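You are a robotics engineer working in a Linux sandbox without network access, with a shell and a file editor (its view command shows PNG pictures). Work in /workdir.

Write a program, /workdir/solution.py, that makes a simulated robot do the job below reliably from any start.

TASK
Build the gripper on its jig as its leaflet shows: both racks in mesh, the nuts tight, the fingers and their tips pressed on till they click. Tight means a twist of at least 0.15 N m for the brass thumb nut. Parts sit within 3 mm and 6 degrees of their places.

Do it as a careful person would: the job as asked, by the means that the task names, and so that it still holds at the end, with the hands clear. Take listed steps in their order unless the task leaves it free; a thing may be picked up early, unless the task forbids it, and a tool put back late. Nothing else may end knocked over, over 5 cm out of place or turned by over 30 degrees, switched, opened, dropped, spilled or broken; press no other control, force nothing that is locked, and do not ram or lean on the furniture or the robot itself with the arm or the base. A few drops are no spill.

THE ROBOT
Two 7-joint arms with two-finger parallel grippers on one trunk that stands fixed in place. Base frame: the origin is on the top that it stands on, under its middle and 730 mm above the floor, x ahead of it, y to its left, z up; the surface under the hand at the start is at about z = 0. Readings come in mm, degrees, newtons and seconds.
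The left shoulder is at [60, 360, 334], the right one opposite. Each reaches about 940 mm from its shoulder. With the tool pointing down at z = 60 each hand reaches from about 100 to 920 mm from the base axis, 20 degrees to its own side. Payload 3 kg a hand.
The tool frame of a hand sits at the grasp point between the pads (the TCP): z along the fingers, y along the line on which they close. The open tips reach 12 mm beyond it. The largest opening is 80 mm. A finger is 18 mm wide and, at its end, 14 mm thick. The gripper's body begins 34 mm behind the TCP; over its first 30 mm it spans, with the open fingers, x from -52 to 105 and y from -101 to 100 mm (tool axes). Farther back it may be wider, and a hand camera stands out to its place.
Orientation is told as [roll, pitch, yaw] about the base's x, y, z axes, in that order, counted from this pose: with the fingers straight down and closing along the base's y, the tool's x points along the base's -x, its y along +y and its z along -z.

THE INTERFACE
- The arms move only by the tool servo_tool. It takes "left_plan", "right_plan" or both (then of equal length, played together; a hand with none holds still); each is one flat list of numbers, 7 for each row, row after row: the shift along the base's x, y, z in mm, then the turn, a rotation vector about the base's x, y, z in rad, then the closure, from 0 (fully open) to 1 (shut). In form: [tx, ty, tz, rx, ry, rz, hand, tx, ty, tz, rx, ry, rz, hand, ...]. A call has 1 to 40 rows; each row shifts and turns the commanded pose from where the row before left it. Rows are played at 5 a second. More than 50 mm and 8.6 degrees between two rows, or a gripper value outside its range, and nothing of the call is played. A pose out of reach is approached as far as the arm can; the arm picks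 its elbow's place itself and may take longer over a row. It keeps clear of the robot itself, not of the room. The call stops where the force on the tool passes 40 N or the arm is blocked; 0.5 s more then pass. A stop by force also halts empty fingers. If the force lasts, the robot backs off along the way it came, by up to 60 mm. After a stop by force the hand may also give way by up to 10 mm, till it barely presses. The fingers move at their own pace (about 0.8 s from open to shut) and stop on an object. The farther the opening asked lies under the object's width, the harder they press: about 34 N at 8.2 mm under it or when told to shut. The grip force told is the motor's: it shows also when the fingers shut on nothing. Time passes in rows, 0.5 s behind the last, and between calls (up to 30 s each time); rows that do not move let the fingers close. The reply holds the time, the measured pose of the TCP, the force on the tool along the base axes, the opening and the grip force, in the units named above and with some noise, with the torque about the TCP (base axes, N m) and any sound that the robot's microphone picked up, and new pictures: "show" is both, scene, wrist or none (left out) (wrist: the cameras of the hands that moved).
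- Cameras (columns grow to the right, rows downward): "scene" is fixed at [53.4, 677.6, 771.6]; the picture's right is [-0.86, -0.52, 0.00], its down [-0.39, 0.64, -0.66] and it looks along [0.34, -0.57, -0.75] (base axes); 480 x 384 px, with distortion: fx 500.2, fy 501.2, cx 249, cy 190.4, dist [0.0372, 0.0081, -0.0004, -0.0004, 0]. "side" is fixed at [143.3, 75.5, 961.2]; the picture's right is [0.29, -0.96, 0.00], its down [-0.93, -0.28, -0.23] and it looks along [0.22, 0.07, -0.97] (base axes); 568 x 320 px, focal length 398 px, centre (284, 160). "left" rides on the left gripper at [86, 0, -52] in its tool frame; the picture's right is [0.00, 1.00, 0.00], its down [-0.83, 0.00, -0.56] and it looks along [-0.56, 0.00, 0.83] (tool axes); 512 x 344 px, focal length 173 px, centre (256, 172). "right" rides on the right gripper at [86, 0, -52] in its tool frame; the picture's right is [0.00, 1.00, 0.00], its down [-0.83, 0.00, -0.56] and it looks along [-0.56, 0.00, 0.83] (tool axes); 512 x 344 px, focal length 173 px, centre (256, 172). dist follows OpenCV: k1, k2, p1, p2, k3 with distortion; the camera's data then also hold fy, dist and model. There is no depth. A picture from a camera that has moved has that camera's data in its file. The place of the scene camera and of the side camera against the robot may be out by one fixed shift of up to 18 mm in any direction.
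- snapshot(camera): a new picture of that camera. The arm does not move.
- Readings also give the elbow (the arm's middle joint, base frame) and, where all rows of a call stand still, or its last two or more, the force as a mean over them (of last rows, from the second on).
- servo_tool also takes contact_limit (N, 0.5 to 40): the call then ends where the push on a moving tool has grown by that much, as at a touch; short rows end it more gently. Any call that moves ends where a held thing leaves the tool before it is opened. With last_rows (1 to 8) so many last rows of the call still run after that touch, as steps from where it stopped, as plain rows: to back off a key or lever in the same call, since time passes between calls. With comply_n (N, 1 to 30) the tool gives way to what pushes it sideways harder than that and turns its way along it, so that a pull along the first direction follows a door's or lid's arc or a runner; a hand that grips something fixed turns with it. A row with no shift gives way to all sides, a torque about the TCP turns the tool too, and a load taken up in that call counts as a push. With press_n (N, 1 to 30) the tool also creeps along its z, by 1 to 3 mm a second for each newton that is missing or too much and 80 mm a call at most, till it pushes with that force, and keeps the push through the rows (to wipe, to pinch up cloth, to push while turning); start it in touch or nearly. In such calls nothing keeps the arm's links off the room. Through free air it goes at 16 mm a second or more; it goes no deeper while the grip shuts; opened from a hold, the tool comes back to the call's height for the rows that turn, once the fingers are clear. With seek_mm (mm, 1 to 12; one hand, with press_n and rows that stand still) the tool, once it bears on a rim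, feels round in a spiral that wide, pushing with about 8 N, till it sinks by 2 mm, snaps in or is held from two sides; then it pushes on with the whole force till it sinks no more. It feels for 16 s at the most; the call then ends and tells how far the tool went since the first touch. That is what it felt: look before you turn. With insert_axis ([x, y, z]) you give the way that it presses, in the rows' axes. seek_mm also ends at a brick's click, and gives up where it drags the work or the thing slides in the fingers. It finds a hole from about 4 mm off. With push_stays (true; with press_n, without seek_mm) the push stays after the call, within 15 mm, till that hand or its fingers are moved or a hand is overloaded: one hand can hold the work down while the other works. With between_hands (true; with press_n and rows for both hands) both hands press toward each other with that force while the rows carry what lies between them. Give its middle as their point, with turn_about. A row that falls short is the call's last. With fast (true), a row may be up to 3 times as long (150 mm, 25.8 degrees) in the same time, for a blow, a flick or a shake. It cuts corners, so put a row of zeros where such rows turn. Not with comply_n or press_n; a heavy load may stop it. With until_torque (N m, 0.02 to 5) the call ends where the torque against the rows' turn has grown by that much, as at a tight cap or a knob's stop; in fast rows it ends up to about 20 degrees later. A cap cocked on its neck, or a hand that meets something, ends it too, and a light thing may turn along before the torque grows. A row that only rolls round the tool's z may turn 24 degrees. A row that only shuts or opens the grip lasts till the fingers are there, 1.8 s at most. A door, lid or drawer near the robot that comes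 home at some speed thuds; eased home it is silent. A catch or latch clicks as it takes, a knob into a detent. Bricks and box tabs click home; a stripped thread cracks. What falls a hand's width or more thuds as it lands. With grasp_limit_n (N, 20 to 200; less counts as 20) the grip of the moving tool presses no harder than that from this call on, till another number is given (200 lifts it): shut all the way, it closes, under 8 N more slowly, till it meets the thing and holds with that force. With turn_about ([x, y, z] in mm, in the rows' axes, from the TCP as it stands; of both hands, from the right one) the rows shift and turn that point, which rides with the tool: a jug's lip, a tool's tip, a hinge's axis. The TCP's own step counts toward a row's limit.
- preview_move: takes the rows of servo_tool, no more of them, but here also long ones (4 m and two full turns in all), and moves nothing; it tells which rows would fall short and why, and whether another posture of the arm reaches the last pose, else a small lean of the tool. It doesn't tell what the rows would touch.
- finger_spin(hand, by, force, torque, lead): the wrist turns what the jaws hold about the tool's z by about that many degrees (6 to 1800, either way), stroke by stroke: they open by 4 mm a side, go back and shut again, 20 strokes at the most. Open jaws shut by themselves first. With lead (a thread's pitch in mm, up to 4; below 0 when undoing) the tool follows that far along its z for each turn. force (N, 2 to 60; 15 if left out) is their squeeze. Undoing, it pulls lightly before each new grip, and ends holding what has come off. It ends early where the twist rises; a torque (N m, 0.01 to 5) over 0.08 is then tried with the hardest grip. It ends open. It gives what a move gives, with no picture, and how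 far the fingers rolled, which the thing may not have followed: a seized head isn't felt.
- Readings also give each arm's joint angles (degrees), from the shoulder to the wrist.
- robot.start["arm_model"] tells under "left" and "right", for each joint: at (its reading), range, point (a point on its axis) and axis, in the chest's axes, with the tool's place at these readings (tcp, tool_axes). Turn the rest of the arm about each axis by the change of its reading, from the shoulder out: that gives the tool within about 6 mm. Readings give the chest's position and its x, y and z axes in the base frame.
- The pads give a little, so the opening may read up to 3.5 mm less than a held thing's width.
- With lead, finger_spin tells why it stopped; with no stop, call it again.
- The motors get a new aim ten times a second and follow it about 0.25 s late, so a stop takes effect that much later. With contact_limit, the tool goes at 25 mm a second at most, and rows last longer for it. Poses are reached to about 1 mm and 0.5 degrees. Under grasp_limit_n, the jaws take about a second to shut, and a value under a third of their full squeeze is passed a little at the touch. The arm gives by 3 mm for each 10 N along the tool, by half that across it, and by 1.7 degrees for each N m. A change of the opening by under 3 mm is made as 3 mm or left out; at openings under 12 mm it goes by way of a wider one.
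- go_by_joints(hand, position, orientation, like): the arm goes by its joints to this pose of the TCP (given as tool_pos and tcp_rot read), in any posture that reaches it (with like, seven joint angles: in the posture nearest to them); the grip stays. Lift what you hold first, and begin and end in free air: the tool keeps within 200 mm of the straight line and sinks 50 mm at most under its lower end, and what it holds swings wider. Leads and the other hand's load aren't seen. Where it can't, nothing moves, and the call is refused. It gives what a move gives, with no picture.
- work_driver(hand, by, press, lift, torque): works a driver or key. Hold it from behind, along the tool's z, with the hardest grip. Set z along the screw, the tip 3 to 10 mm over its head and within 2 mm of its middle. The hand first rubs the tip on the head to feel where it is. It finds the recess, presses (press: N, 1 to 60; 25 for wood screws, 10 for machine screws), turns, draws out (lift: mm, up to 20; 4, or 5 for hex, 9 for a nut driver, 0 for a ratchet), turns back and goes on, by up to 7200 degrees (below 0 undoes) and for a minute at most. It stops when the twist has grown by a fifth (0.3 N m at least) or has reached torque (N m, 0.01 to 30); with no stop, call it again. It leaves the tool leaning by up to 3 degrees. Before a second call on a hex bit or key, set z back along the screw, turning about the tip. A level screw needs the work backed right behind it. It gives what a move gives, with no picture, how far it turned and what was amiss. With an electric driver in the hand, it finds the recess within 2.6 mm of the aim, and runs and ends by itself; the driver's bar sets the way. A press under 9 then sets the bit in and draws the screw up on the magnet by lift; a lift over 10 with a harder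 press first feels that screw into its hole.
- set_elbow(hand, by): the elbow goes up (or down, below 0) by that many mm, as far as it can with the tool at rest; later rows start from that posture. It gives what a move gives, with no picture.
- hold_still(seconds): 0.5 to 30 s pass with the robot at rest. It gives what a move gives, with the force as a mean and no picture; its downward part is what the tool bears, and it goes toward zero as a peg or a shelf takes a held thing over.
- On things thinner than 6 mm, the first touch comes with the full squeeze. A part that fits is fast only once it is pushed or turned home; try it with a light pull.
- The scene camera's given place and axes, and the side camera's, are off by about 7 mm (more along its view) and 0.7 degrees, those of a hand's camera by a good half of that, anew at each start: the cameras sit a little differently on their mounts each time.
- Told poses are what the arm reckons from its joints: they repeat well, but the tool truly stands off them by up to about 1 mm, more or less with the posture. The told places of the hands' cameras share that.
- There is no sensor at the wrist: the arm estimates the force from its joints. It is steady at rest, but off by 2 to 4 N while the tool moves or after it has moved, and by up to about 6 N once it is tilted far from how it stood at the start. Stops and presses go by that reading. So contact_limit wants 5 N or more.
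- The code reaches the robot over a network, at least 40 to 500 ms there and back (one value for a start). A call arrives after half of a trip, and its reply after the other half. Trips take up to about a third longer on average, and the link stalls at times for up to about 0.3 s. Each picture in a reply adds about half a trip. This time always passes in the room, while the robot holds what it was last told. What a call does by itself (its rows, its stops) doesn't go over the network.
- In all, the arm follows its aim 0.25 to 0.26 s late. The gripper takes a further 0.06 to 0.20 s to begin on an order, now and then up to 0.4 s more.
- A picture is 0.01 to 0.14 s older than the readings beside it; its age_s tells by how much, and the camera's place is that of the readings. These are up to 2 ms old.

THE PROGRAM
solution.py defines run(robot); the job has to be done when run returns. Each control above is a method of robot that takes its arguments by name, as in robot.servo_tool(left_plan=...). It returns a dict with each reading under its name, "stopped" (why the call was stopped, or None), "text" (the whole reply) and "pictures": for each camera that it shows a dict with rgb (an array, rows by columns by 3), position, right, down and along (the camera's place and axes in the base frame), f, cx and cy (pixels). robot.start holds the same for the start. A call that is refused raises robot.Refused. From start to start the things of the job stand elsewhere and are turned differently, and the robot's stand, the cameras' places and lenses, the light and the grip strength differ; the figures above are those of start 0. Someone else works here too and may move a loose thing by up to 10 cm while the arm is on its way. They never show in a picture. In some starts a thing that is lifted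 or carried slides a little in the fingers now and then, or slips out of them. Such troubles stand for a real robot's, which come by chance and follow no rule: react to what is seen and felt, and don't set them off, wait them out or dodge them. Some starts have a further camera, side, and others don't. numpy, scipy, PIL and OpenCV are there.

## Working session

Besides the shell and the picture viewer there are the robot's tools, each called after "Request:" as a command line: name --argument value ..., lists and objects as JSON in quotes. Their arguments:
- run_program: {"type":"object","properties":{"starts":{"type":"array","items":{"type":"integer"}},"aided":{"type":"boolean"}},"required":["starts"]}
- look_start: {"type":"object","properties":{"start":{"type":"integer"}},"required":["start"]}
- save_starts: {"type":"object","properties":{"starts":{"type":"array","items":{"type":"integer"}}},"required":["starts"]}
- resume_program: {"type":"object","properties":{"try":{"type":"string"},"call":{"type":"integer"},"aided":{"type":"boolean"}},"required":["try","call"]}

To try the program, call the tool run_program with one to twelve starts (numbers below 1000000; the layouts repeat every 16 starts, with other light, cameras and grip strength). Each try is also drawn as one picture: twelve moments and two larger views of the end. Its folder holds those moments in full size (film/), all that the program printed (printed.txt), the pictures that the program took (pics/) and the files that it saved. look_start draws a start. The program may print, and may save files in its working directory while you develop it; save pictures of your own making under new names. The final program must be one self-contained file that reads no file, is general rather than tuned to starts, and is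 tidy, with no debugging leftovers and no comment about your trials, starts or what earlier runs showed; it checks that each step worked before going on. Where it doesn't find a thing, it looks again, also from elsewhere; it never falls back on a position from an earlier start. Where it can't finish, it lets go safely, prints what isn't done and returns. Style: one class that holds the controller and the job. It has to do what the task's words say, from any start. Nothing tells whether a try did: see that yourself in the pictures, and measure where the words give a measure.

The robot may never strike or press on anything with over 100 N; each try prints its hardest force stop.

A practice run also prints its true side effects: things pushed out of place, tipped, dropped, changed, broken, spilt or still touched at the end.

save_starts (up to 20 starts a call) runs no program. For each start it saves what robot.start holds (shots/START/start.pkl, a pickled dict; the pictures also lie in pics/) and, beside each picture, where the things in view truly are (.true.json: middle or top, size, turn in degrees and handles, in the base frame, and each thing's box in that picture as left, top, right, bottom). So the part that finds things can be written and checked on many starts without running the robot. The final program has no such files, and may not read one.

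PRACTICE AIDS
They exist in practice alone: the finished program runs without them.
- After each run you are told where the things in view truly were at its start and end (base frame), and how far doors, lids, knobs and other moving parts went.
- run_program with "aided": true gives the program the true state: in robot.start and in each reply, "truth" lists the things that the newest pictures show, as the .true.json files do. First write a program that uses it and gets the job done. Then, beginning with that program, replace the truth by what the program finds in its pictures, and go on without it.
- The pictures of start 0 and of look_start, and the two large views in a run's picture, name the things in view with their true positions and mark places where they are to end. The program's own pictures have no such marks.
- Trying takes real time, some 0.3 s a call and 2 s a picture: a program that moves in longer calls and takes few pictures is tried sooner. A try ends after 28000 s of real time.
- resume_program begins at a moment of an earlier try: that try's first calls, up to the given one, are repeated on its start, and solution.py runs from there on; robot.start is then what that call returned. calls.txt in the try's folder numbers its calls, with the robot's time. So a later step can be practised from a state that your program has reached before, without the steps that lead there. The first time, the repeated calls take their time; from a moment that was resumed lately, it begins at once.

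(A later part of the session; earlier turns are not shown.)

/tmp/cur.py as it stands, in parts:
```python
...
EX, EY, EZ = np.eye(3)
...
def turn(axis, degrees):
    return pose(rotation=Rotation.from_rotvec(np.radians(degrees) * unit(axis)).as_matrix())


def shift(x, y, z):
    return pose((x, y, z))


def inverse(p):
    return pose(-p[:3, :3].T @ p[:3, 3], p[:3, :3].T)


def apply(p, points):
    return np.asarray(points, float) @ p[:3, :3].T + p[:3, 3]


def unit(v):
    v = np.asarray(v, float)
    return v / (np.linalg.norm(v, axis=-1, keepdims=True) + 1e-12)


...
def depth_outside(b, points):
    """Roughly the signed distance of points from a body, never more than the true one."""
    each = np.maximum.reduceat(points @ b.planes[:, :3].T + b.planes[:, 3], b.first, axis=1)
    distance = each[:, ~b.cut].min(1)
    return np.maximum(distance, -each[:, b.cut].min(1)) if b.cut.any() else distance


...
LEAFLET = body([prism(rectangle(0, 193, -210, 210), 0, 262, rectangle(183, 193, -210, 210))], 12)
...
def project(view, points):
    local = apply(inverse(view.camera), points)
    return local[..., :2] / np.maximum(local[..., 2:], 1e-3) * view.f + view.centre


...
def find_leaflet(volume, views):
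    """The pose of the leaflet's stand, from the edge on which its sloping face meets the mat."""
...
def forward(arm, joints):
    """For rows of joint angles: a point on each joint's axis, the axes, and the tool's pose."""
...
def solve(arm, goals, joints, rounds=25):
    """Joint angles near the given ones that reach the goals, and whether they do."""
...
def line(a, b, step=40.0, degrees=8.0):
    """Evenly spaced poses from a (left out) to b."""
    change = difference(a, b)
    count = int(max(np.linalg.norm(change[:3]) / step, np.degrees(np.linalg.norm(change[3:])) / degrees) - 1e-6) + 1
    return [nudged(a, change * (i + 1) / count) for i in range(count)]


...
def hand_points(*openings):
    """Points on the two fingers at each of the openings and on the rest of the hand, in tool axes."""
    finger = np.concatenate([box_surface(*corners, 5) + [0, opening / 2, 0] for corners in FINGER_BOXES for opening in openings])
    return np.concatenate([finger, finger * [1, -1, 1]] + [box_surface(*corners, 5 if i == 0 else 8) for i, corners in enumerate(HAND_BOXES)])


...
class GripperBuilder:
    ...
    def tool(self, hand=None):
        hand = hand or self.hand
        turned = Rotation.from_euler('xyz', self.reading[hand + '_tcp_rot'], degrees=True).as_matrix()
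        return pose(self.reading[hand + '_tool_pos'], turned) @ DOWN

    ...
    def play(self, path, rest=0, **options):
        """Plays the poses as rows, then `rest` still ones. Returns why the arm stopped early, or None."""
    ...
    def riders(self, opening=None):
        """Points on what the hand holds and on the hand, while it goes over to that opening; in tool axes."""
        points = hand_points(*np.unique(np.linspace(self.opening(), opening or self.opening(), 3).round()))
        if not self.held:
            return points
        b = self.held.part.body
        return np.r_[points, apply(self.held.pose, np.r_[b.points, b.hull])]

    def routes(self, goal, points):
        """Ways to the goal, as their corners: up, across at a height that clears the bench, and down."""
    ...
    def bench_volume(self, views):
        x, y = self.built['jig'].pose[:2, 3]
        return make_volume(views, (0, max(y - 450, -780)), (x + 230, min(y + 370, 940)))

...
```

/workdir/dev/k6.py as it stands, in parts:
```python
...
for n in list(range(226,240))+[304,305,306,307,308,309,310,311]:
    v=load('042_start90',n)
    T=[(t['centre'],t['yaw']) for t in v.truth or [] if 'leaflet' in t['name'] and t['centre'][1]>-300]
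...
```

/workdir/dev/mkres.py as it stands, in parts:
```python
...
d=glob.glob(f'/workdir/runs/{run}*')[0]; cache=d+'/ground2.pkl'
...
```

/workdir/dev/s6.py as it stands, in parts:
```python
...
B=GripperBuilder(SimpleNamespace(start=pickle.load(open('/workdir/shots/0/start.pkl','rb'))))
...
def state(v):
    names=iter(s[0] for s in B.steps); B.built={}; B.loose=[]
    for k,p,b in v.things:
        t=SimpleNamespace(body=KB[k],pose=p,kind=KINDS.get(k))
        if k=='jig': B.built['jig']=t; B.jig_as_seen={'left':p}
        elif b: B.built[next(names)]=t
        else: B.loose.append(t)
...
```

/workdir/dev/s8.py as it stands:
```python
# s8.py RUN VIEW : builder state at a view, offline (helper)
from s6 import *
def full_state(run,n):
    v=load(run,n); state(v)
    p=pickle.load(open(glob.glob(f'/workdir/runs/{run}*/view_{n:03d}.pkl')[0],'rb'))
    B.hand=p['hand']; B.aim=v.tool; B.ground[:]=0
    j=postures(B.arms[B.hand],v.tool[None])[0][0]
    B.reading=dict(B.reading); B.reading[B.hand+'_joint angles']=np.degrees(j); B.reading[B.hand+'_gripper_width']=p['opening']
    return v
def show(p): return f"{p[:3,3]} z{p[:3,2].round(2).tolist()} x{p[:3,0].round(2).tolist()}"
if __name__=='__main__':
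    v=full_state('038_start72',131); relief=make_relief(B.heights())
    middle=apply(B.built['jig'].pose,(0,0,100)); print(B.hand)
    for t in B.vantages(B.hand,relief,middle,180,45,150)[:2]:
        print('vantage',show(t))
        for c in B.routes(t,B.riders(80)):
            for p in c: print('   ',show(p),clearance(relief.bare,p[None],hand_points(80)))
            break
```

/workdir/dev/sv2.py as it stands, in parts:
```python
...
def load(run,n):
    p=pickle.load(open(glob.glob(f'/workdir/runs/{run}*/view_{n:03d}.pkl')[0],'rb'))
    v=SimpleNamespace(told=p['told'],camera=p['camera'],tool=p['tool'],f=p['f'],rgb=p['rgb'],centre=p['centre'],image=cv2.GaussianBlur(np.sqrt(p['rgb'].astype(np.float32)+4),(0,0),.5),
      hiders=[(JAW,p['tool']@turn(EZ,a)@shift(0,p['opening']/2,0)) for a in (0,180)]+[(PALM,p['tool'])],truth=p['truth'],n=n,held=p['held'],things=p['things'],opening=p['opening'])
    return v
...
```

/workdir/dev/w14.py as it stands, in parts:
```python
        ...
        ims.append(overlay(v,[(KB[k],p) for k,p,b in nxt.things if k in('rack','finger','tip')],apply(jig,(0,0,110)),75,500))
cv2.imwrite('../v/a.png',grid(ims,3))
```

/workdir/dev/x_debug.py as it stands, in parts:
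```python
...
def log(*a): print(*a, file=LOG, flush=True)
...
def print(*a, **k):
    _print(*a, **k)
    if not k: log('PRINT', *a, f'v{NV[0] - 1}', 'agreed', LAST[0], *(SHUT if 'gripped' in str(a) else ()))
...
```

View /workdir/v/a.png

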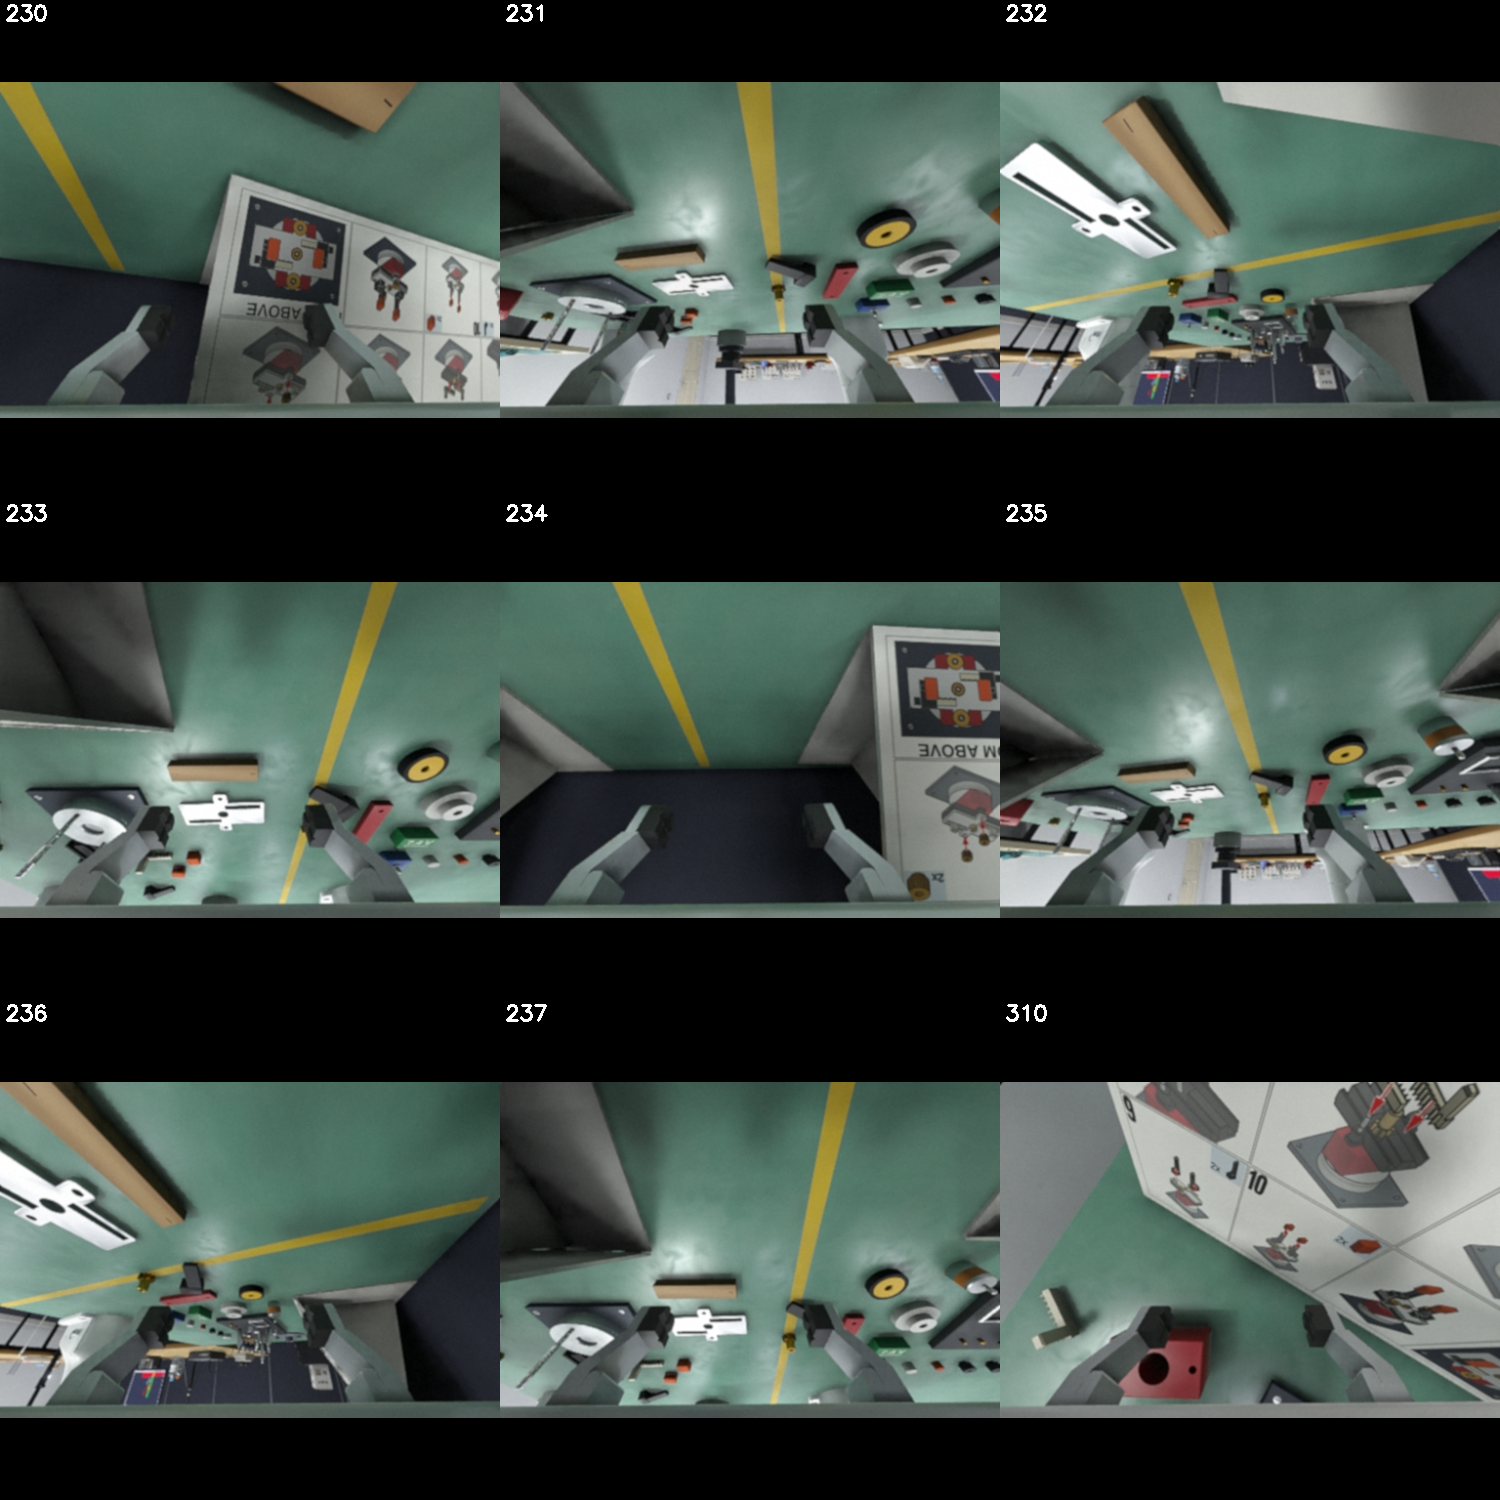

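```bash
cd /workdir/dev; cat > k7.py <<'E'
from s8 import *
from lab import grid
ims=[]
for n in (230,231,232,233,234,235):
    v=load('042_start90',n); im=cv2.resize(np.ascontiguousarray(v.rgb[...,::-1]),None,fx=1.3,fy=1.3)
    for c,yaw,col in (((644,147),-1,(0,0,255)),((638,194),-3,(255,0,0))):
        p=shift(*c,0)@turn(EZ,yaw)@shift(-96,0,0)
        pts=apply(p,LEAFLET.points); loc=apply(inverse(v.camera),pts)
        for q in project(v,pts[loc[:,2]>5]):
            if abs(q).max()<2000: cv2.circle(im,tuple(int(a*1.3) for a in q),2,col,-1)
    cv2.putText(im,str(n),(5,20),0,.7,(255,255,255),2); ims.append(im)
cv2.imwrite('../v/a.png',np.vstack([np.hstack(ims[i:i+2]) for i in (0,2,4)]))
E
python k7.py
```

```text
(no output)
```

View /workdir/v/a.png

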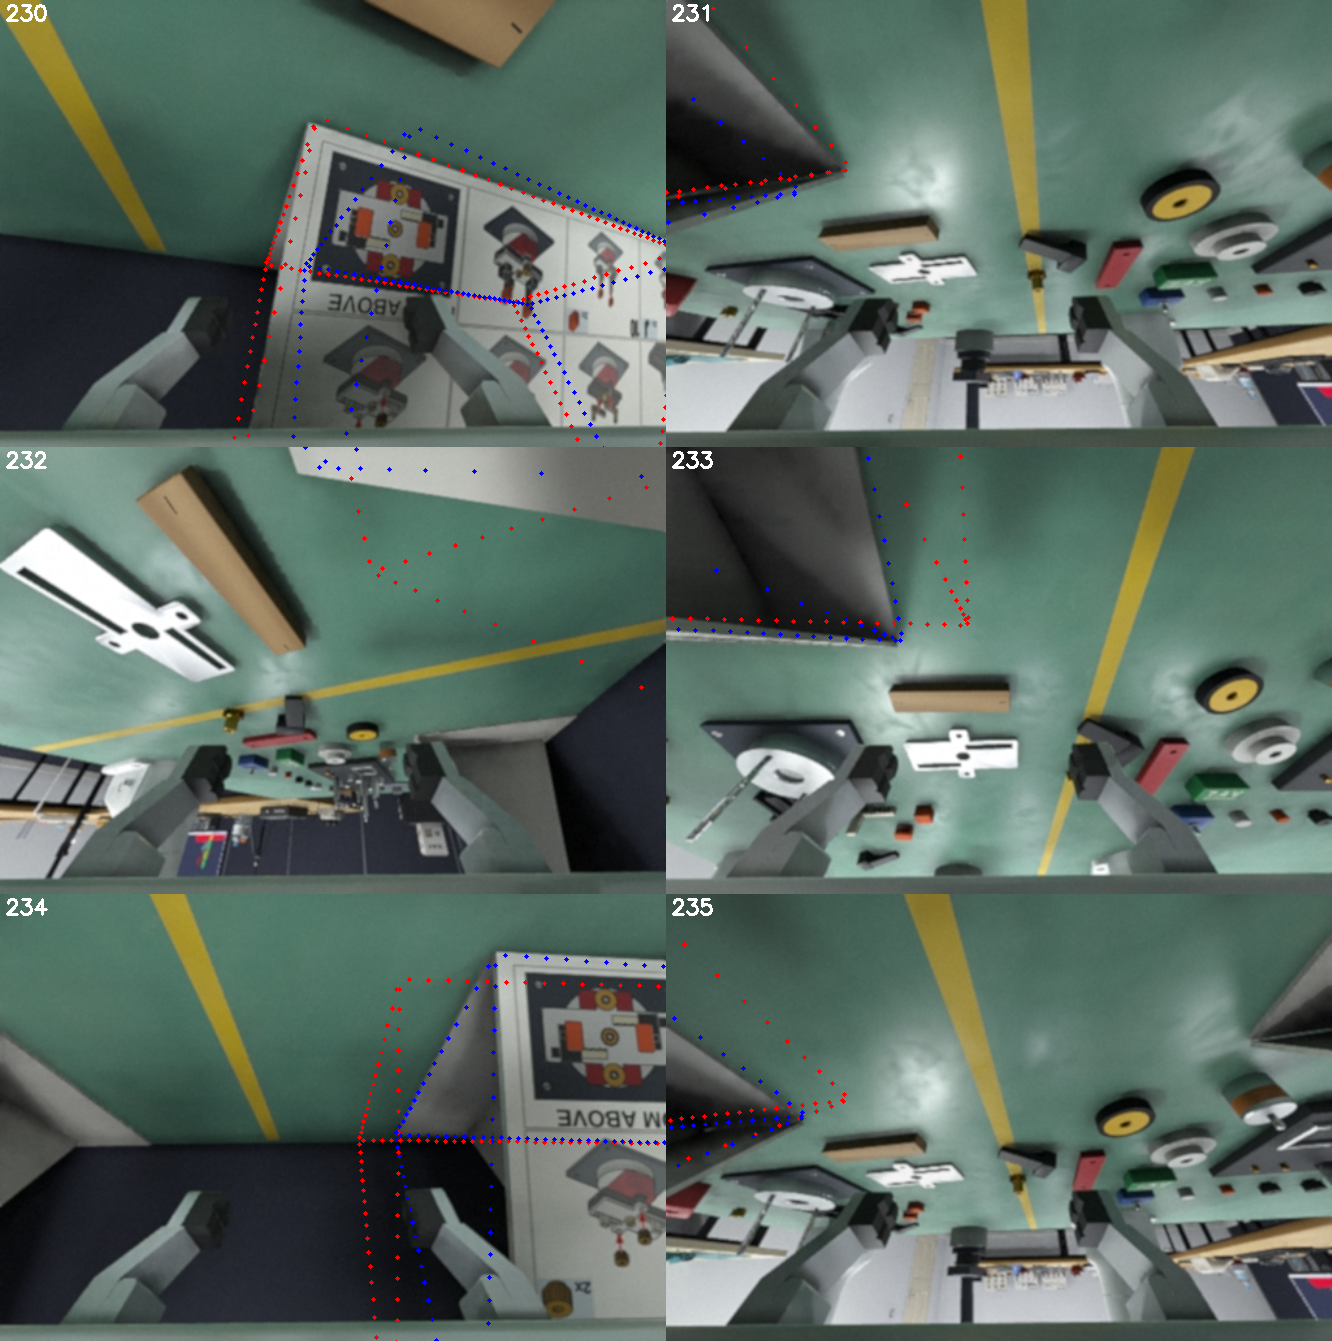

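```bash
cd /workdir/dev; cat mkres.py x_resume.py; cat > k8.py <<'E'
from s8 import *
v=full_state('042_start90',231); g=load('042_start90',232).tool
leaf=shift(641.6,148,0)@shift(-94,0,0); B.fixtures=[(LEAFLET,leaf)]
print(B.reading['left_joint angles'])
for c in B.routes(g,B.riders(80)):
    path=[p for a,b in zip([B.aim]+c,c) for p in line(a,b,20,6)]
    j=np.radians(B.reading['left_joint angles'])[None]
    for p in path:
        j,_=solve(B.arms['left'],p[None],j)
        pts=apply(p,hand_points(80)); d=depth_outside(LEAFLET,apply(inverse(leaf),pts))
        P,A,_=forward(B.arms['left'],j)
        print(show(p),round(d.min(),1),hand_points(80)[d.argmin()],np.degrees(j[0]).round(),P[0,5],P[0,3])
    break
E
python k8.py
```

```text
# mkres.py RUN VIEW experiment.py : solution.py that restores the builder as it was at that view (its next step done if +) and runs experiment(B)
import subprocess,zlib,base64
from t6 import *
from sv2 import load
run,n,exp=sys.argv[1],int(sys.argv[2].rstrip('+')),sys.argv[3]
d=glob.glob(f'/workdir/runs/{run}*')[0]; cache=d+'/ground2.pkl'
P=[pickle.load(open(f'{d}/view_{i:03d}.pkl','rb')) for i in range(n+1)]
mounts={p['hand']:inverse(p['told'])@p['camera'] for p in P}
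st=pickle.load(open(f"/workdir/shots/{int(d.split('start')[1])%16}/start.pkl",'rb'))
if not os.path.exists(cache):
    B=GripperBuilder(SimpleNamespace(start=st,Refused=Trouble)); vs=[load(run,i) for i in range(8)]
    for v in vs: v.camera=v.told@mounts['left']
    B.find_jig(vs); V=B.bench_volume(vs); B.find_parts(V,vs); B.map_bench(V,vs); pickle.dump((B.ground,B.mat,[(b is LEAFLET,p) for b,p in B.fixtures]),open(cache,'wb'))
ground,mat,fixtures=pickle.load(open(cache,'rb'))
mounts={h:m for h,m in mounts.items() if not np.allclose(m,np.eye(4))}
start={k:st[k] for k in st if k not in('pictures','truth')}; start['pictures']={'left':{k:v for k,v in st['pictures']['left'].items() if k!='rgb'}}
state=dict(start=start,ground=ground,mat=mat,fixtures=fixtures,mounts=mounts,things=P[n]['things'],held=P[n]['held'],hand=P[n]['hand'],opening=P[n]['opening'],done=sys.argv[2].endswith('+'))
blob=base64.b64encode(zlib.compress(pickle.dumps(state))).decode()
subprocess.run(['./build.sh','e_motion.py','f_job.py','x_debug.py'])
open('../solution.py','a').write(f"\nBLOB='{blob}'\n"+open('x_resume.py').read()+open(exp).read())
import zlib, base64
def run(robot):
    S = pickle.loads(zlib.decompress(base64.b64decode(BLOB)))
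    B = G(SimpleNamespace(start=S['start'])); spy = Spy(robot); spy.B = B; B.robot = spy
    B.reading = robot.hold_still(seconds=0.5); B.hand = S['hand']; B.aim = B.tool(); B.closure = 1 - B.opening() / 80
    B.ground, B.mat, B.mounts = S['ground'], S['mat'], S['mounts']
    B.fixtures = [(LEAFLET if tall else BLOCK, p) for tall, p in S['fixtures']]
    names = iter(step[0] for step in B.steps)
    for k, p, built in S['things']:
        if k == 'jig': B.built['jig'] = SimpleNamespace(body=JIG, pose=p); B.jig_as_seen = {h: p for h in SIDES}; continue
        part = next(x for x in B.loose if x.kind.name == k and x.pose is None); part.pose = p
        if built: B.built[next(names)] = B.loose.pop([x is part for x in B.loose].index(True))
    if S['done']:
        part = max(B.loose, key=lambda x: x.pose[2, 3] if x.pose is not None else -1); B.built[next(names)] = B.loose.pop([x is part for x in B.loose].index(True))
    if S['held']:
        part = next(x for x in B.loose if x.kind.name == S['held'][0] and x.pose is None); B.closure = 1.0
        B.held = SimpleNamespace(part=part, pose=S['held'][1], width=S['opening'] + 0.7, opening=S['opening'], source=np.eye(4), down=EZ, rough=False)
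    try: experiment(B)
    except Exception: log(traceback.format_exc()); print(traceback.format_exc()[-500:])
[  44.    52.6    1.    71.1   10.7   73.2 -149.7]
[ 527.9 -151.2   95.5] z[-0.33, 0.06, -0.94] x[0.93, -0.16, -0.34] 34.5 [  35. -103.  -43.] [  44.   53.    1.   71.   11.   73. -150.] [ 534.4 -108.1  316.1] [275.8 149.9 460.6]
[ 526.5 -146.1   99.7] z[-0.33, 0.02, -0.94] x[0.94, -0.07, -0.34] 45.7 [  35. -103.  -43.] [  44.   50.    1.   75.   13.   70. -146.] [531.  -96.6 319.1] [273.  155.8 474.2]
[ 525.1 -141.1  104. ] z[-0.33, -0.02, -0.94] x[0.94, 0.02, -0.33] 56.2 [ 35.  -23.8 -43. ] [  43.   47.    1.   80.   15.   67. -142.] [526.7 -85.4 321.8] [269.7 161.6 487. ]
[ 523.7 -136.   108.2] z[-0.32, -0.05, -0.94] x[0.94, 0.11, -0.33] 40.3 [101. -18. -85.] [  43.   45.    0.   83.   17.   64. -139.] [521.6 -74.4 324.5] [265.9 167.4 499.1]
[ 522.3 -130.9  112.4] z[-0.31, -0.09, -0.95] x[0.92, 0.2, -0.32] 23.3 [101. -18. -85.] [  43.   43.    0.   87.   18.   61. -135.] [515.7 -63.9 327. ] [261.7 173.1 510.4]
[ 521.4 -127.5  115.2] z[-0.31, -0.12, -0.95] x[0.91, 0.26, -0.33] 15.3 [101.  -18.  -56.2] [  43.   41.    0.   90.   20.   60. -133.] [512.2 -57.1 328.6] [259.  176.7 517.2]
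[ 520.4 -124.2  118.1] z[-0.3, -0.14, -0.95] x[0.89, 0.32, -0.33] 13.5 [106. -12. -58.] [  43.   40.   -0.   92.   21.   58. -130.] [508.1 -50.6 330.3] [256.  180.2 523.8]
[ 519.5 -120.8  119.5] z[-0.29, -0.16, -0.94] x[0.86, 0.38, -0.33] 13.0 [106.   4. -58.] [  43.   39.   -0.   94.   22.   56. -127.] [504.  -44.5 330.5] [253.3 183.4 529.4]
[ 518.5 -117.4  120.9] z[-0.28, -0.18, -0.94] x[0.83, 0.44, -0.33] 14.3 [106.  12. -58.] [  42.   37.   -0.   96.   24.   54. -125.] [499.7 -38.6 330.7] [250.6 186.4 534.8]
[ 517.6 -114.   118.6] z[-0.26, -0.2, -0.94] x[0.8, 0.5, -0.33] 15.3 [101.  18. -49.] [  42.   37.   -0.   98.   25.   52. -122.] [495.1 -33.1 327.3] [248.7 188.5 538.3]
[ 516.7 -110.6  116.4] z[-0.25, -0.22, -0.94] x[0.76, 0.55, -0.33] 17.4 [101.  18. -49.] [  42.   36.   -0.  100.   26.   50. -120.] [490.3 -27.9 323.9] [246.8 190.5 541.6]
[ 515.6 -106.6  113.4] z[-0.24, -0.24, -0.94] x[0.71, 0.62, -0.34] 20.4 [101.  18. -49.] [  42.   35.   -0.  102.   28.   47. -116.] [484.4 -22.2 319.5] [244.8 192.4 545. ]
[ 514.4 -102.5  110.4] z[-0.22, -0.26, -0.94] x[0.65, 0.68, -0.34] 24.0 [101.  18. -49.] [  42.   34.   -0.  104.   29.   45. -113.] [478.4 -16.8 315.2] [242.7 194.2 548.1]
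[513.3 -98.5 107.4] z[-0.2, -0.28, -0.94] x[0.59, 0.73, -0.34] 28.1 [101.  18. -49.] [  42.   34.   -0.  106.   31.   42. -110.] [472.1 -11.8 310.8] [240.7 195.7 551. ]
[512.2 -94.4 104.5] z[-0.18, -0.29, -0.94] x[0.52, 0.78, -0.34] 32.8 [101.  18. -49.] [  43.   33.   -0.  108.   32.   40. -107.] [465.7  -7.2 306.4] [238.7 197.1 553.6]
[511.1 -90.4 101.5] z[-0.16, -0.31, -0.94] x[0.45, 0.82, -0.34] 26.2 [ 35.  103.  -73.9] [  43.   33.   -0.  110.   34.   37. -103.] [459.   -3.  302.1] [236.8 198.2 556. ]
[510.1 -87.   99. ] z[-0.14, -0.32, -0.94] x[0.39, 0.85, -0.34] 19.2 [ 35.  103.  -58.5] [  43.   32.   -0.  111.   35.   35. -101.] [453.5   0.3 298.5] [235.2 198.9 557.8]
[509.2 -83.6  96.5] z[-0.12, -0.32, -0.94] x[0.32, 0.88, -0.34] 12.4 [ 35. 103. -43.] [ 43.  32.  -0. 113.  36.  33. -98.] [447.9   3.1 294.8] [233.7 199.4 559.3]
[509.2 -83.6  96.5] z[-0.12, -0.32, -0.94] x[0.32, 0.88, -0.34] 12.4 [ 35. 103. -43.] [ 43.  32.  -0. 113.  36.  33. -98.] [447.9   3.1 294.8] [233.7 199.4 559.3]
```

```bash
cd /workdir/dev; cat > k9.py <<'E'
from s8 import *
run='042_start90'
V=[load(run,n) for n in range(23)]
print([(v.n,v.tool[:3,3].round().tolist()) for v in V[13:]])
a=V[14]; mount=inverse(a.told)@a.camera
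vs=V[:8]+V[14:22]
for v in vs: v.camera=v.told@mount
state(a)
vol=B.bench_volume(vs); p=find_leaflet(vol,vs); print(apply(p,(94,0,133)),show(p))
print([t for t in V[1].truth if 'leaflet' in t['name']])
E
python k9.py
```

```text
[(13, [410.0, 86.0, 123.0]), (14, [458.0, 591.0, 247.0]), (15, [457.0, 389.0, 247.0]), (16, [457.0, 190.0, 247.0]), (17, [458.0, -10.0, 245.0]), (18, [214.0, -40.0, 238.0]), (19, [232.0, 169.0, 239.0]), (20, [264.0, 371.0, 239.0]), (21, [231.0, 585.0, 238.0]), (22, [363.0, 66.0, 164.0])]
[642.1 148.1 133.5] [547.5 147.8   1. ] z[0.0, 0.0, 1.0] x[1.0, 0.0, -0.0]
[{'name': 'gripper leaflet', 'centre': [644.0, 147.0, 133.0], 'size': [420.0, 193.0, 265.0], 'yaw': -91.0, 'tilt': 0, 'foot_top_z': [0.0, 265.0]}]
```

```bash
cd /workdir/dev; cat > y2.py <<'E'
def experiment(B):
    g = shift(509.2, -83.6, 96.5); z = unit([-0.12, -0.32, -0.94]); x = unit([0.32, 0.88, -0.34]); y = unit(np.cross(z, x)); g[:3, :3] = np.array([np.cross(y, z), y, z]).T
    log('at', B.tool()[:3, 3], B.reading['left_joint angles'], [p[:3, 3] for b, p in B.fixtures])
    c = next(B.routes(g, B.riders(80)))
    for i, p in enumerate([p for a, b in zip([B.aim] + c, c) for p in line(a, b, 20, 6)]):
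        B.play([p], 2)
        r = B.robot.snapshot(camera='scene')
        cv2.imwrite(f'step_{i:02d}.png', np.asarray(r['pictures']['scene']['rgb'])[..., ::-1])
        log(i, p[:3, 3], B.tool()[:3, 3], B.reading['left_joint angles'], B.reading['left_ft_force'], B.reading['left_elbow'], [(t['centre'], t['yaw']) for t in r['truth'] if 'leaflet' in t['name']])
E
grep -c . ../runs/042_start90/calls.txt; grep snapshot ../runs/042_start90/calls.txt | sed -n '231,233p'; python mkres.py 042_start90 231 y2.py
```

```text
1428
731 1536.0 s snapshot
734 1544.4 s snapshot
737 1548.8 s snapshot
```

Request:
resume_program --try "042_start90" --call 734 --aided true

```text
start 90: the program ran to its end; ended at 1575 s after 37 calls; force stops 0; side effects: none; picture: runs/043_start90/film.png
truly, at the start (base frame, mm): gear motor middle [176.0, 268.0, 32.0], turned 98.0 degrees; motor housing middle [426.0, 300.0, 18.0], turned -152.0 degrees; rack guide middle [274.0, 186.0, 7.0], turned -174.0 degrees; brass pinion middle [362.0, -176.0, 12.0], turned 147.0 degrees; slotted cover middle [400.0, -47.0, 3.0], turned -88.0 degrees; toothed rack middle [400.0, 420.0, 16.0], turned 60.0 degrees; toothed rack middle [276.0, 86.0, 16.0], turned -85.0 degrees; brass thumb nut middle [311.0, 354.0, 8.0], turned 123.0 degrees; gripper finger middle [112.0, 129.0, 6.0], turned -79.0 degrees; rubber fingertip middle [215.0, 60.0, 8.0], turned -10.0 degrees; brass thumb nut middle [162.0, 212.0, 8.0], turned 26.0 degrees; gripper finger middle [426.0, -191.0, 6.0], turned 66.0 degrees; rubber fingertip middle [261.0, -48.0, 8.0], turned 86.0 degrees; gripper leaflet middle [644.0, 147.0, 133.0], turned -91.0 degrees; idler wheel middle [487.0, -280.0, 6.0], turned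 -90.0 degrees; can motor middle [507.0, -360.0, 20.0], turned -90.0 degrees
truly, at the end (base frame, mm): gear motor middle [176.0, 268.0, 32.0], turned 98.0 degrees; motor housing middle [426.0, 300.0, 18.0], turned -152.0 degrees; rack guide middle [274.0, 186.0, 7.0], turned -174.0 degrees; brass pinion middle [362.0, -176.0, 12.0], turned 147.0 degrees; slotted cover middle [400.0, -47.0, 3.0], turned -88.0 degrees; toothed rack middle [400.0, 420.0, 16.0], turned 60.0 degrees; toothed rack middle [276.0, 86.0, 16.0], turned -85.0 degrees; brass thumb nut middle [311.0, 354.0, 8.0], turned 123.0 degrees; gripper finger middle [112.0, 129.0, 6.0], turned -79.0 degrees; rubber fingertip middle [215.0, 60.0, 8.0], turned -10.0 degrees; brass thumb nut middle [162.0, 212.0, 8.0], turned 26.0 degrees; gripper finger middle [426.0, -191.0, 6.0], turned 66.0 degrees; rubber fingertip middle [272.0, 18.0, 8.0], turned 95.0 degrees; idler wheel middle [487.0, -280.0, 6.0], turned -90.0 degrees; motor bridge middle [367.0, -265.0, 5.0], turned -90.0 degrees; can motor middle [507.0, -360.0, 20.0], turned -90.0 degrees
truly, parts that move: top grey drawer unit drawer slides from 0 (shut) to 455 (open) mm: 0 at the start, 0 to 0 on the way, 0 at the end
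```

```bash
cd /workdir/dev; cat ../runs/043_start90/log.txt | cut -c1-260
```

```text
at [ 527.8 -151.4   95.2] [16.3, 62.9, 44.9, 70.2, -28.1, 76.7, -131.5] [array([547.5, 147.9,   0.7])]
0 [ 527.8 -151.4   95.2] [ 527.8 -151.4   95.2] [16.3, 62.9, 44.9, 70.2, -28.1, 76.7, -131.5] [-0.2, -2.2, -1.3] [339.0, 217.8, 425.8] []
1 [ 526.1 -145.2  101. ] [ 526.6 -145.2  101.3] [13.5, 62.1, 46.8, 72.9, -27.8, 75.6, -127.1] [-0.7, -1.5, -1.5] [343.0, 229.8, 432.1] []
2 [ 524.4 -139.1  106.9] [ 525.  -139.   106.9] [11.5, 60.4, 47.1, 76.1, -26.0, 73.7, -123.0] [-0.9, -1.2, -2.2] [344.0, 240.3, 441.0] []
3 [ 522.7 -132.9  112.7] [ 523.1 -132.6  113.2] [10.0, 58.8, 47.3, 78.6, -24.3, 72.8, -119.0] [-0.9, -2.1, -1.2] [344.0, 248.2, 449.9] []
4 [ 521.5 -128.3  117.1] [ 521.8 -127.9  117.6] [8.2, 56.9, 47.5, 81.9, -22.8, 69.9, -114.8] [-1.3, -2.3, -1.7] [344.1, 258.2, 459.9] []
5 [ 520.2 -123.7  121.5] [ 520.8 -123.6  122. ] [6.6, 55.2, 47.6, 84.8, -21.2, 67.6, -110.6] [-1.3, -3.4, -1.2] [342.0, 266.0, 469.0] []
6 [ 518.9 -119.   125.9] [ 519.3 -118.8  126.2] [5.0, 53.2, 47.7, 88.2, -19.8, 64.6, -106.3] [-1.1, -3.1, -1.3] [340.1, 274.1, 479.1] []
7 [ 517.7 -114.4  130.3] [ 517.4 -114.3  130.9] [3.8, 51.4, 47.7, 90.9, -18.2, 62.4, -102.2] [-0.9, -3.9, -1.2] [337.1, 280.9, 488.0] []
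8 [ 516.6 -110.7  126.3] [ 517.3 -110.7  126.6] [3.1, 50.2, 47.1, 93.6, -17.4, 58.9, -98.1] [-0.7, -2.5, -1.1] [334.9, 284.9, 493.0] []
9 [ 515.6 -107.   122.3] [ 516.1 -106.9  122.5] [2.3, 48.9, 46.6, 96.5, -16.6, 55.2, -94.1] [-0.6, -2.9, -1.3] [332.9, 288.9, 498.9] []
10 [ 514.6 -103.3  118.3] [ 515.1 -103.   118.7] [1.4, 47.5, 46.1, 99.9, -15.6, 50.7, -90.1] [-1.5, -4.0, -0.6] [329.9, 294.1, 505.0] []
11 [513.6 -99.6 114.3] [514.2 -99.7 114.5] [0.9, 46.6, 45.5, 102.3, -14.6, 47.2, -86.3] [-0.1, -2.6, -1.2] [327.9, 296.9, 509.0] []
12 [512.6 -95.9 110.3] [512.6 -96.2 110.4] [0.9, 45.2, 44.6, 105.0, -13.9, 43.4, -81.9] [-1.0, -2.5, -1.4] [325.0, 297.9, 515.1] []
13 [511.7 -92.8 106.9] [512.1 -93.  107.3] [0.8, 44.0, 43.7, 107.5, -13.3, 39.5, -78.1] [-1.4, -1.3, -1.7] [322.0, 299.0, 520.0] []
14 [510.9 -89.8 103.4] [511.2 -89.7 103.7] [1.1, 42.9, 42.7, 109.8, -12.7, 35.6, -74.2] [-1.0, -2.3, -1.2] [318.1, 299.0, 524.1] []
15 [510.  -86.7 100. ] [510.6 -86.9 100.1] [1.4, 41.9, 41.7, 111.9, -11.9, 32.0, -70.3] [-0.9, -2.2, 0.0] [314.9, 299.1, 527.9] []
16 [509.2 -83.6  96.5] [510.3 -83.6  96.9] [2.1, 40.8, 40.4, 113.9, -11.5, 28.6, -66.5] [-0.7, -2.5, -1.3] [312.1, 297.2, 532.2] []
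17 [509.2 -83.6  96.5] [510.2 -83.6  96.9] [2.1, 40.8, 40.4, 113.9, -11.5, 28.6, -66.5] [-0.7, -2.5, -1.4] [312.1, 297.2, 532.2] []
```

```bash
cd /workdir/runs/043_start90; python -c "
import cv2,numpy as np
ims=[cv2.resize(cv2.imread(f'step_{i:02d}.png'),None,fx=1.4,fy=1.4) for i in (0,6,11,17)]
cv2.imwrite('/workdir/v/a.png',np.vstack([np.hstack(ims[:2]),np.hstack(ims[2:])]))"
```

```text
(no output)
```

View /workdir/v/a.png

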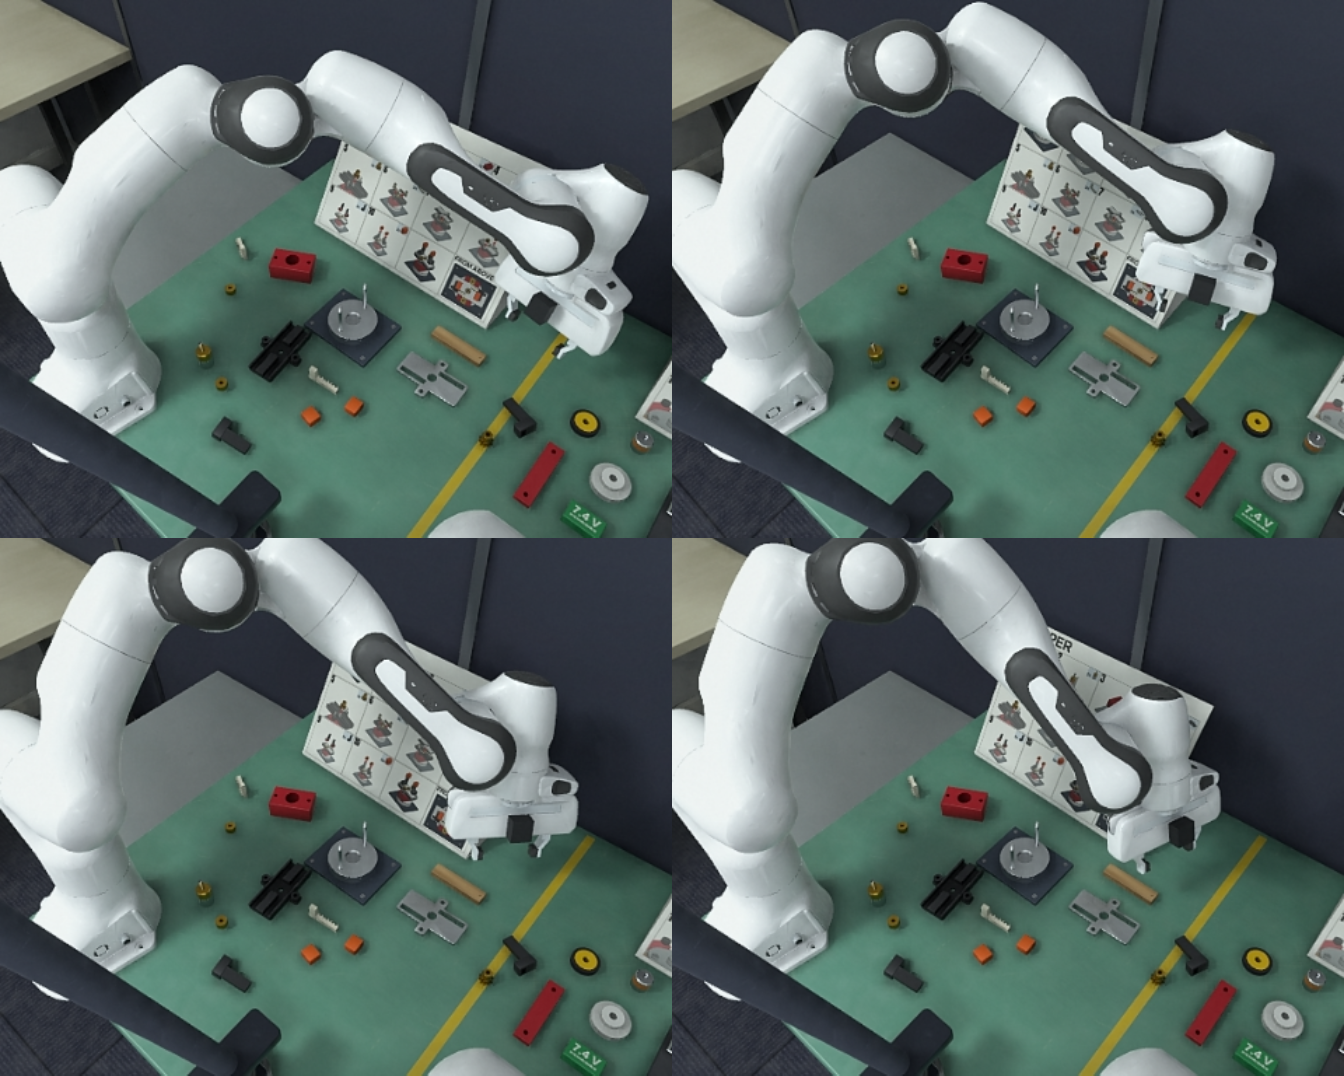

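```bash
cd /workdir/runs/043_start90; python -c "
import cv2,numpy as np
T=cv2.imread('step_00.png')[135:165,222:255]
for i in range(18):
    im=cv2.imread(f'step_{i:02d}.png'); r=cv2.matchTemplate(cv2.resize(im[110:190,195:280],None,fx=4,fy=4,interpolation=cv2.INTER_CUBIC),cv2.resize(T,None,fx=4,fy=4,interpolation=cv2.INTER_CUBIC),cv2.TM_CCOEFF_NORMED); _,m,_,l=cv2.minMaxLoc(r); print(i,np.array(l)/4-[27,25],round(m,2))
ims=[cv2.resize(cv2.imread(f'step_{i:02d}.png')[110:280,300:480],None,fx=2.6,fy=2.6,interpolation=cv2.INTER_CUBIC) for i in (4,5,6,7,8,9,10,11,12)]
cv2.imwrite('/workdir/v/a.png',np.vstack([np.hstack(ims[i:i+3]) for i in (0,3,6)]))"
```

```text
0 [0. 0.] 1.0
1 [0. 0.] 1.0
2 [0. 0.] 1.0
3 [0. 0.] 1.0
4 [0. 0.] 1.0
5 [0. 0.] 1.0
6 [0. 0.] 1.0
7 [-3.75 -2.  ] 0.98
8 [-7. -4.] 0.97
9 [-8.75 -4.75] 0.97
10 [-9.25 -5.5 ] 0.97
11 [-9.25 -5.5 ] 0.97
12 [-9.25 -5.5 ] 0.97
13 [-9.25 -5.5 ] 0.97
14 [-9.25 -5.5 ] 0.97
15 [-9.25 -5.5 ] 0.97
16 [-9.25 -5.5 ] 0.97
17 [-9.25 -5.5 ] 0.97
```

View /workdir/v/a.png

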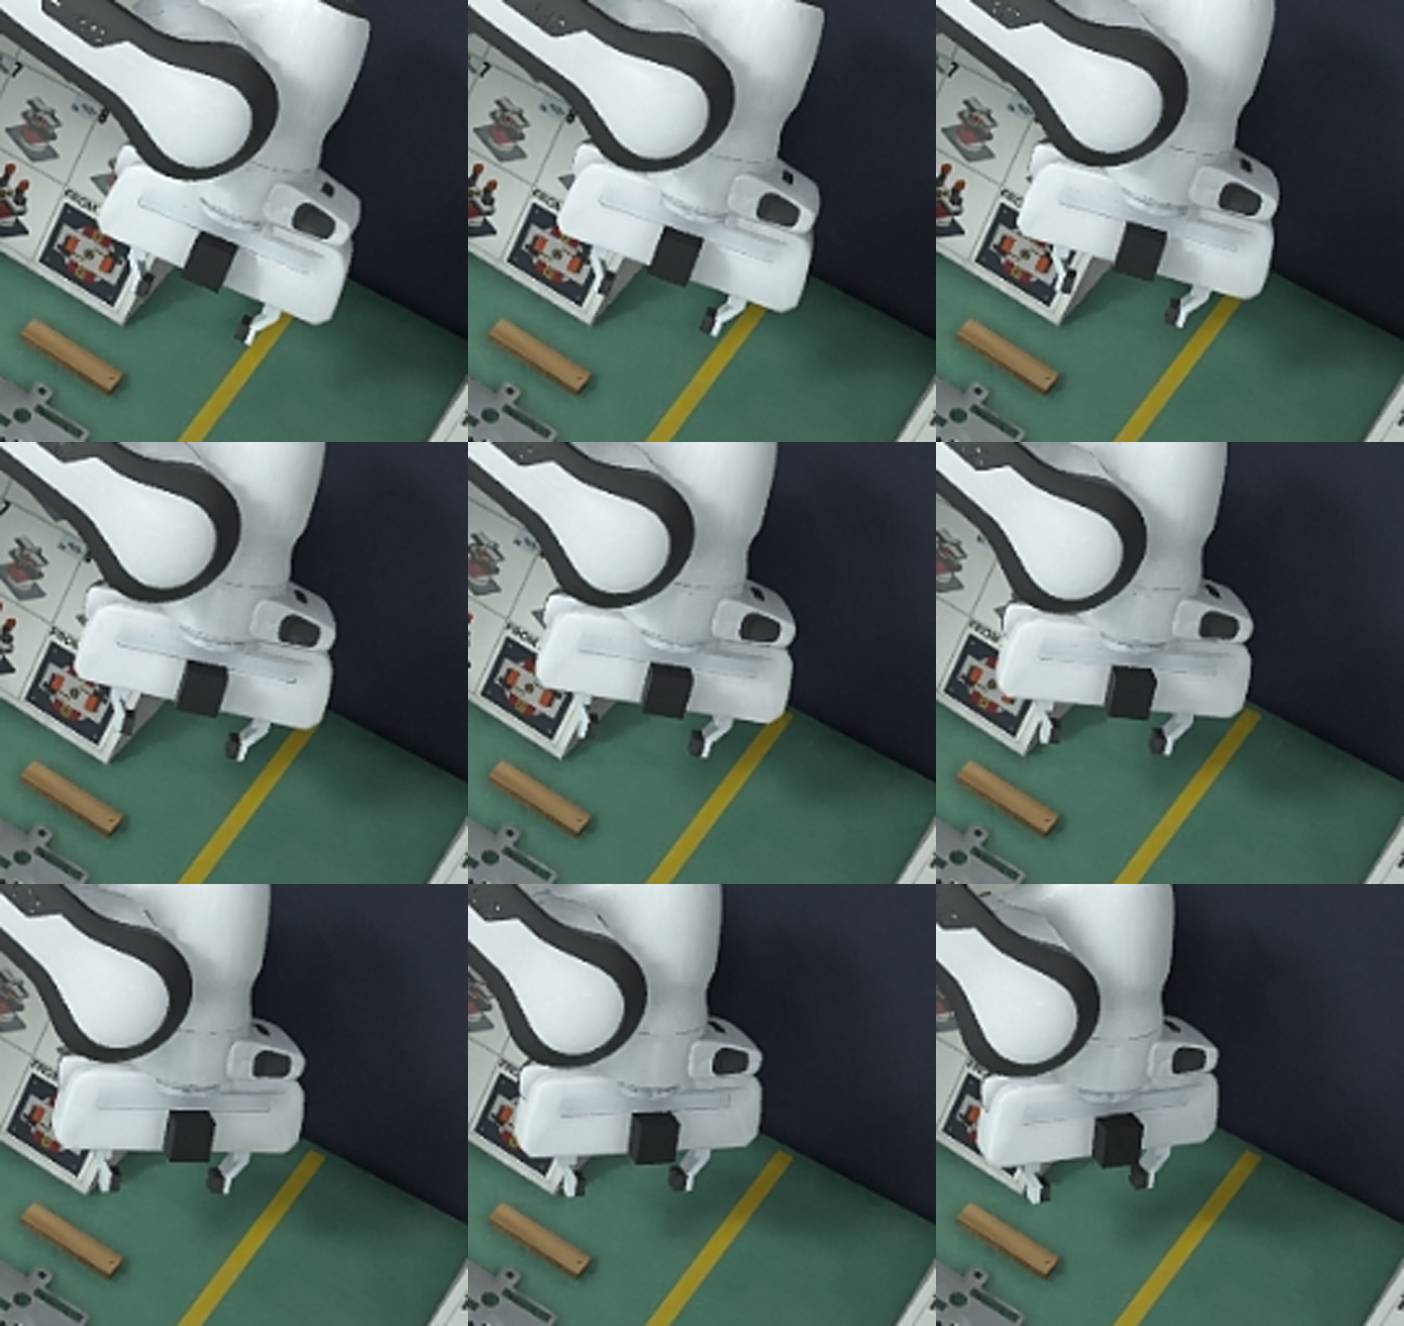

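```bash
cd /workdir/dev; cat > k10.py <<'E'
from s8 import *
ims=[]
run='042_start88'
V=[load(run,n) for n in range(16)]; a=[v for v in V if not np.allclose(v.camera,v.told)][0]; mount=inverse(a.told)@a.camera
p=shift(638,139,0)@turn(EZ,-1)@shift(-96.5,0,0)
for n in (0,1,3,9,12,10):
    v=V[n]; v.camera=v.told@mount; s=1.4; im=cv2.resize(np.ascontiguousarray(v.rgb[...,::-1]),None,fx=s,fy=s,interpolation=cv2.INTER_CUBIC)
    pts=apply(p,LEAFLET.points); loc=apply(inverse(v.camera),pts)
    for q in project(v,pts[loc[:,2]>5]):
        if abs(q).max()<2000: cv2.circle(im,tuple(int((a+.5)*s) for a in q),1,(0,0,255),-1)
    cv2.putText(im,str(n),(5,20),0,.7,(255,255,255),2); ims.append(im)
cv2.imwrite('../v/a.png',np.vstack([np.hstack(ims[i:i+2]) for i in (0,2,4)]))
E
python k10.py
```

```text
(no output)
```

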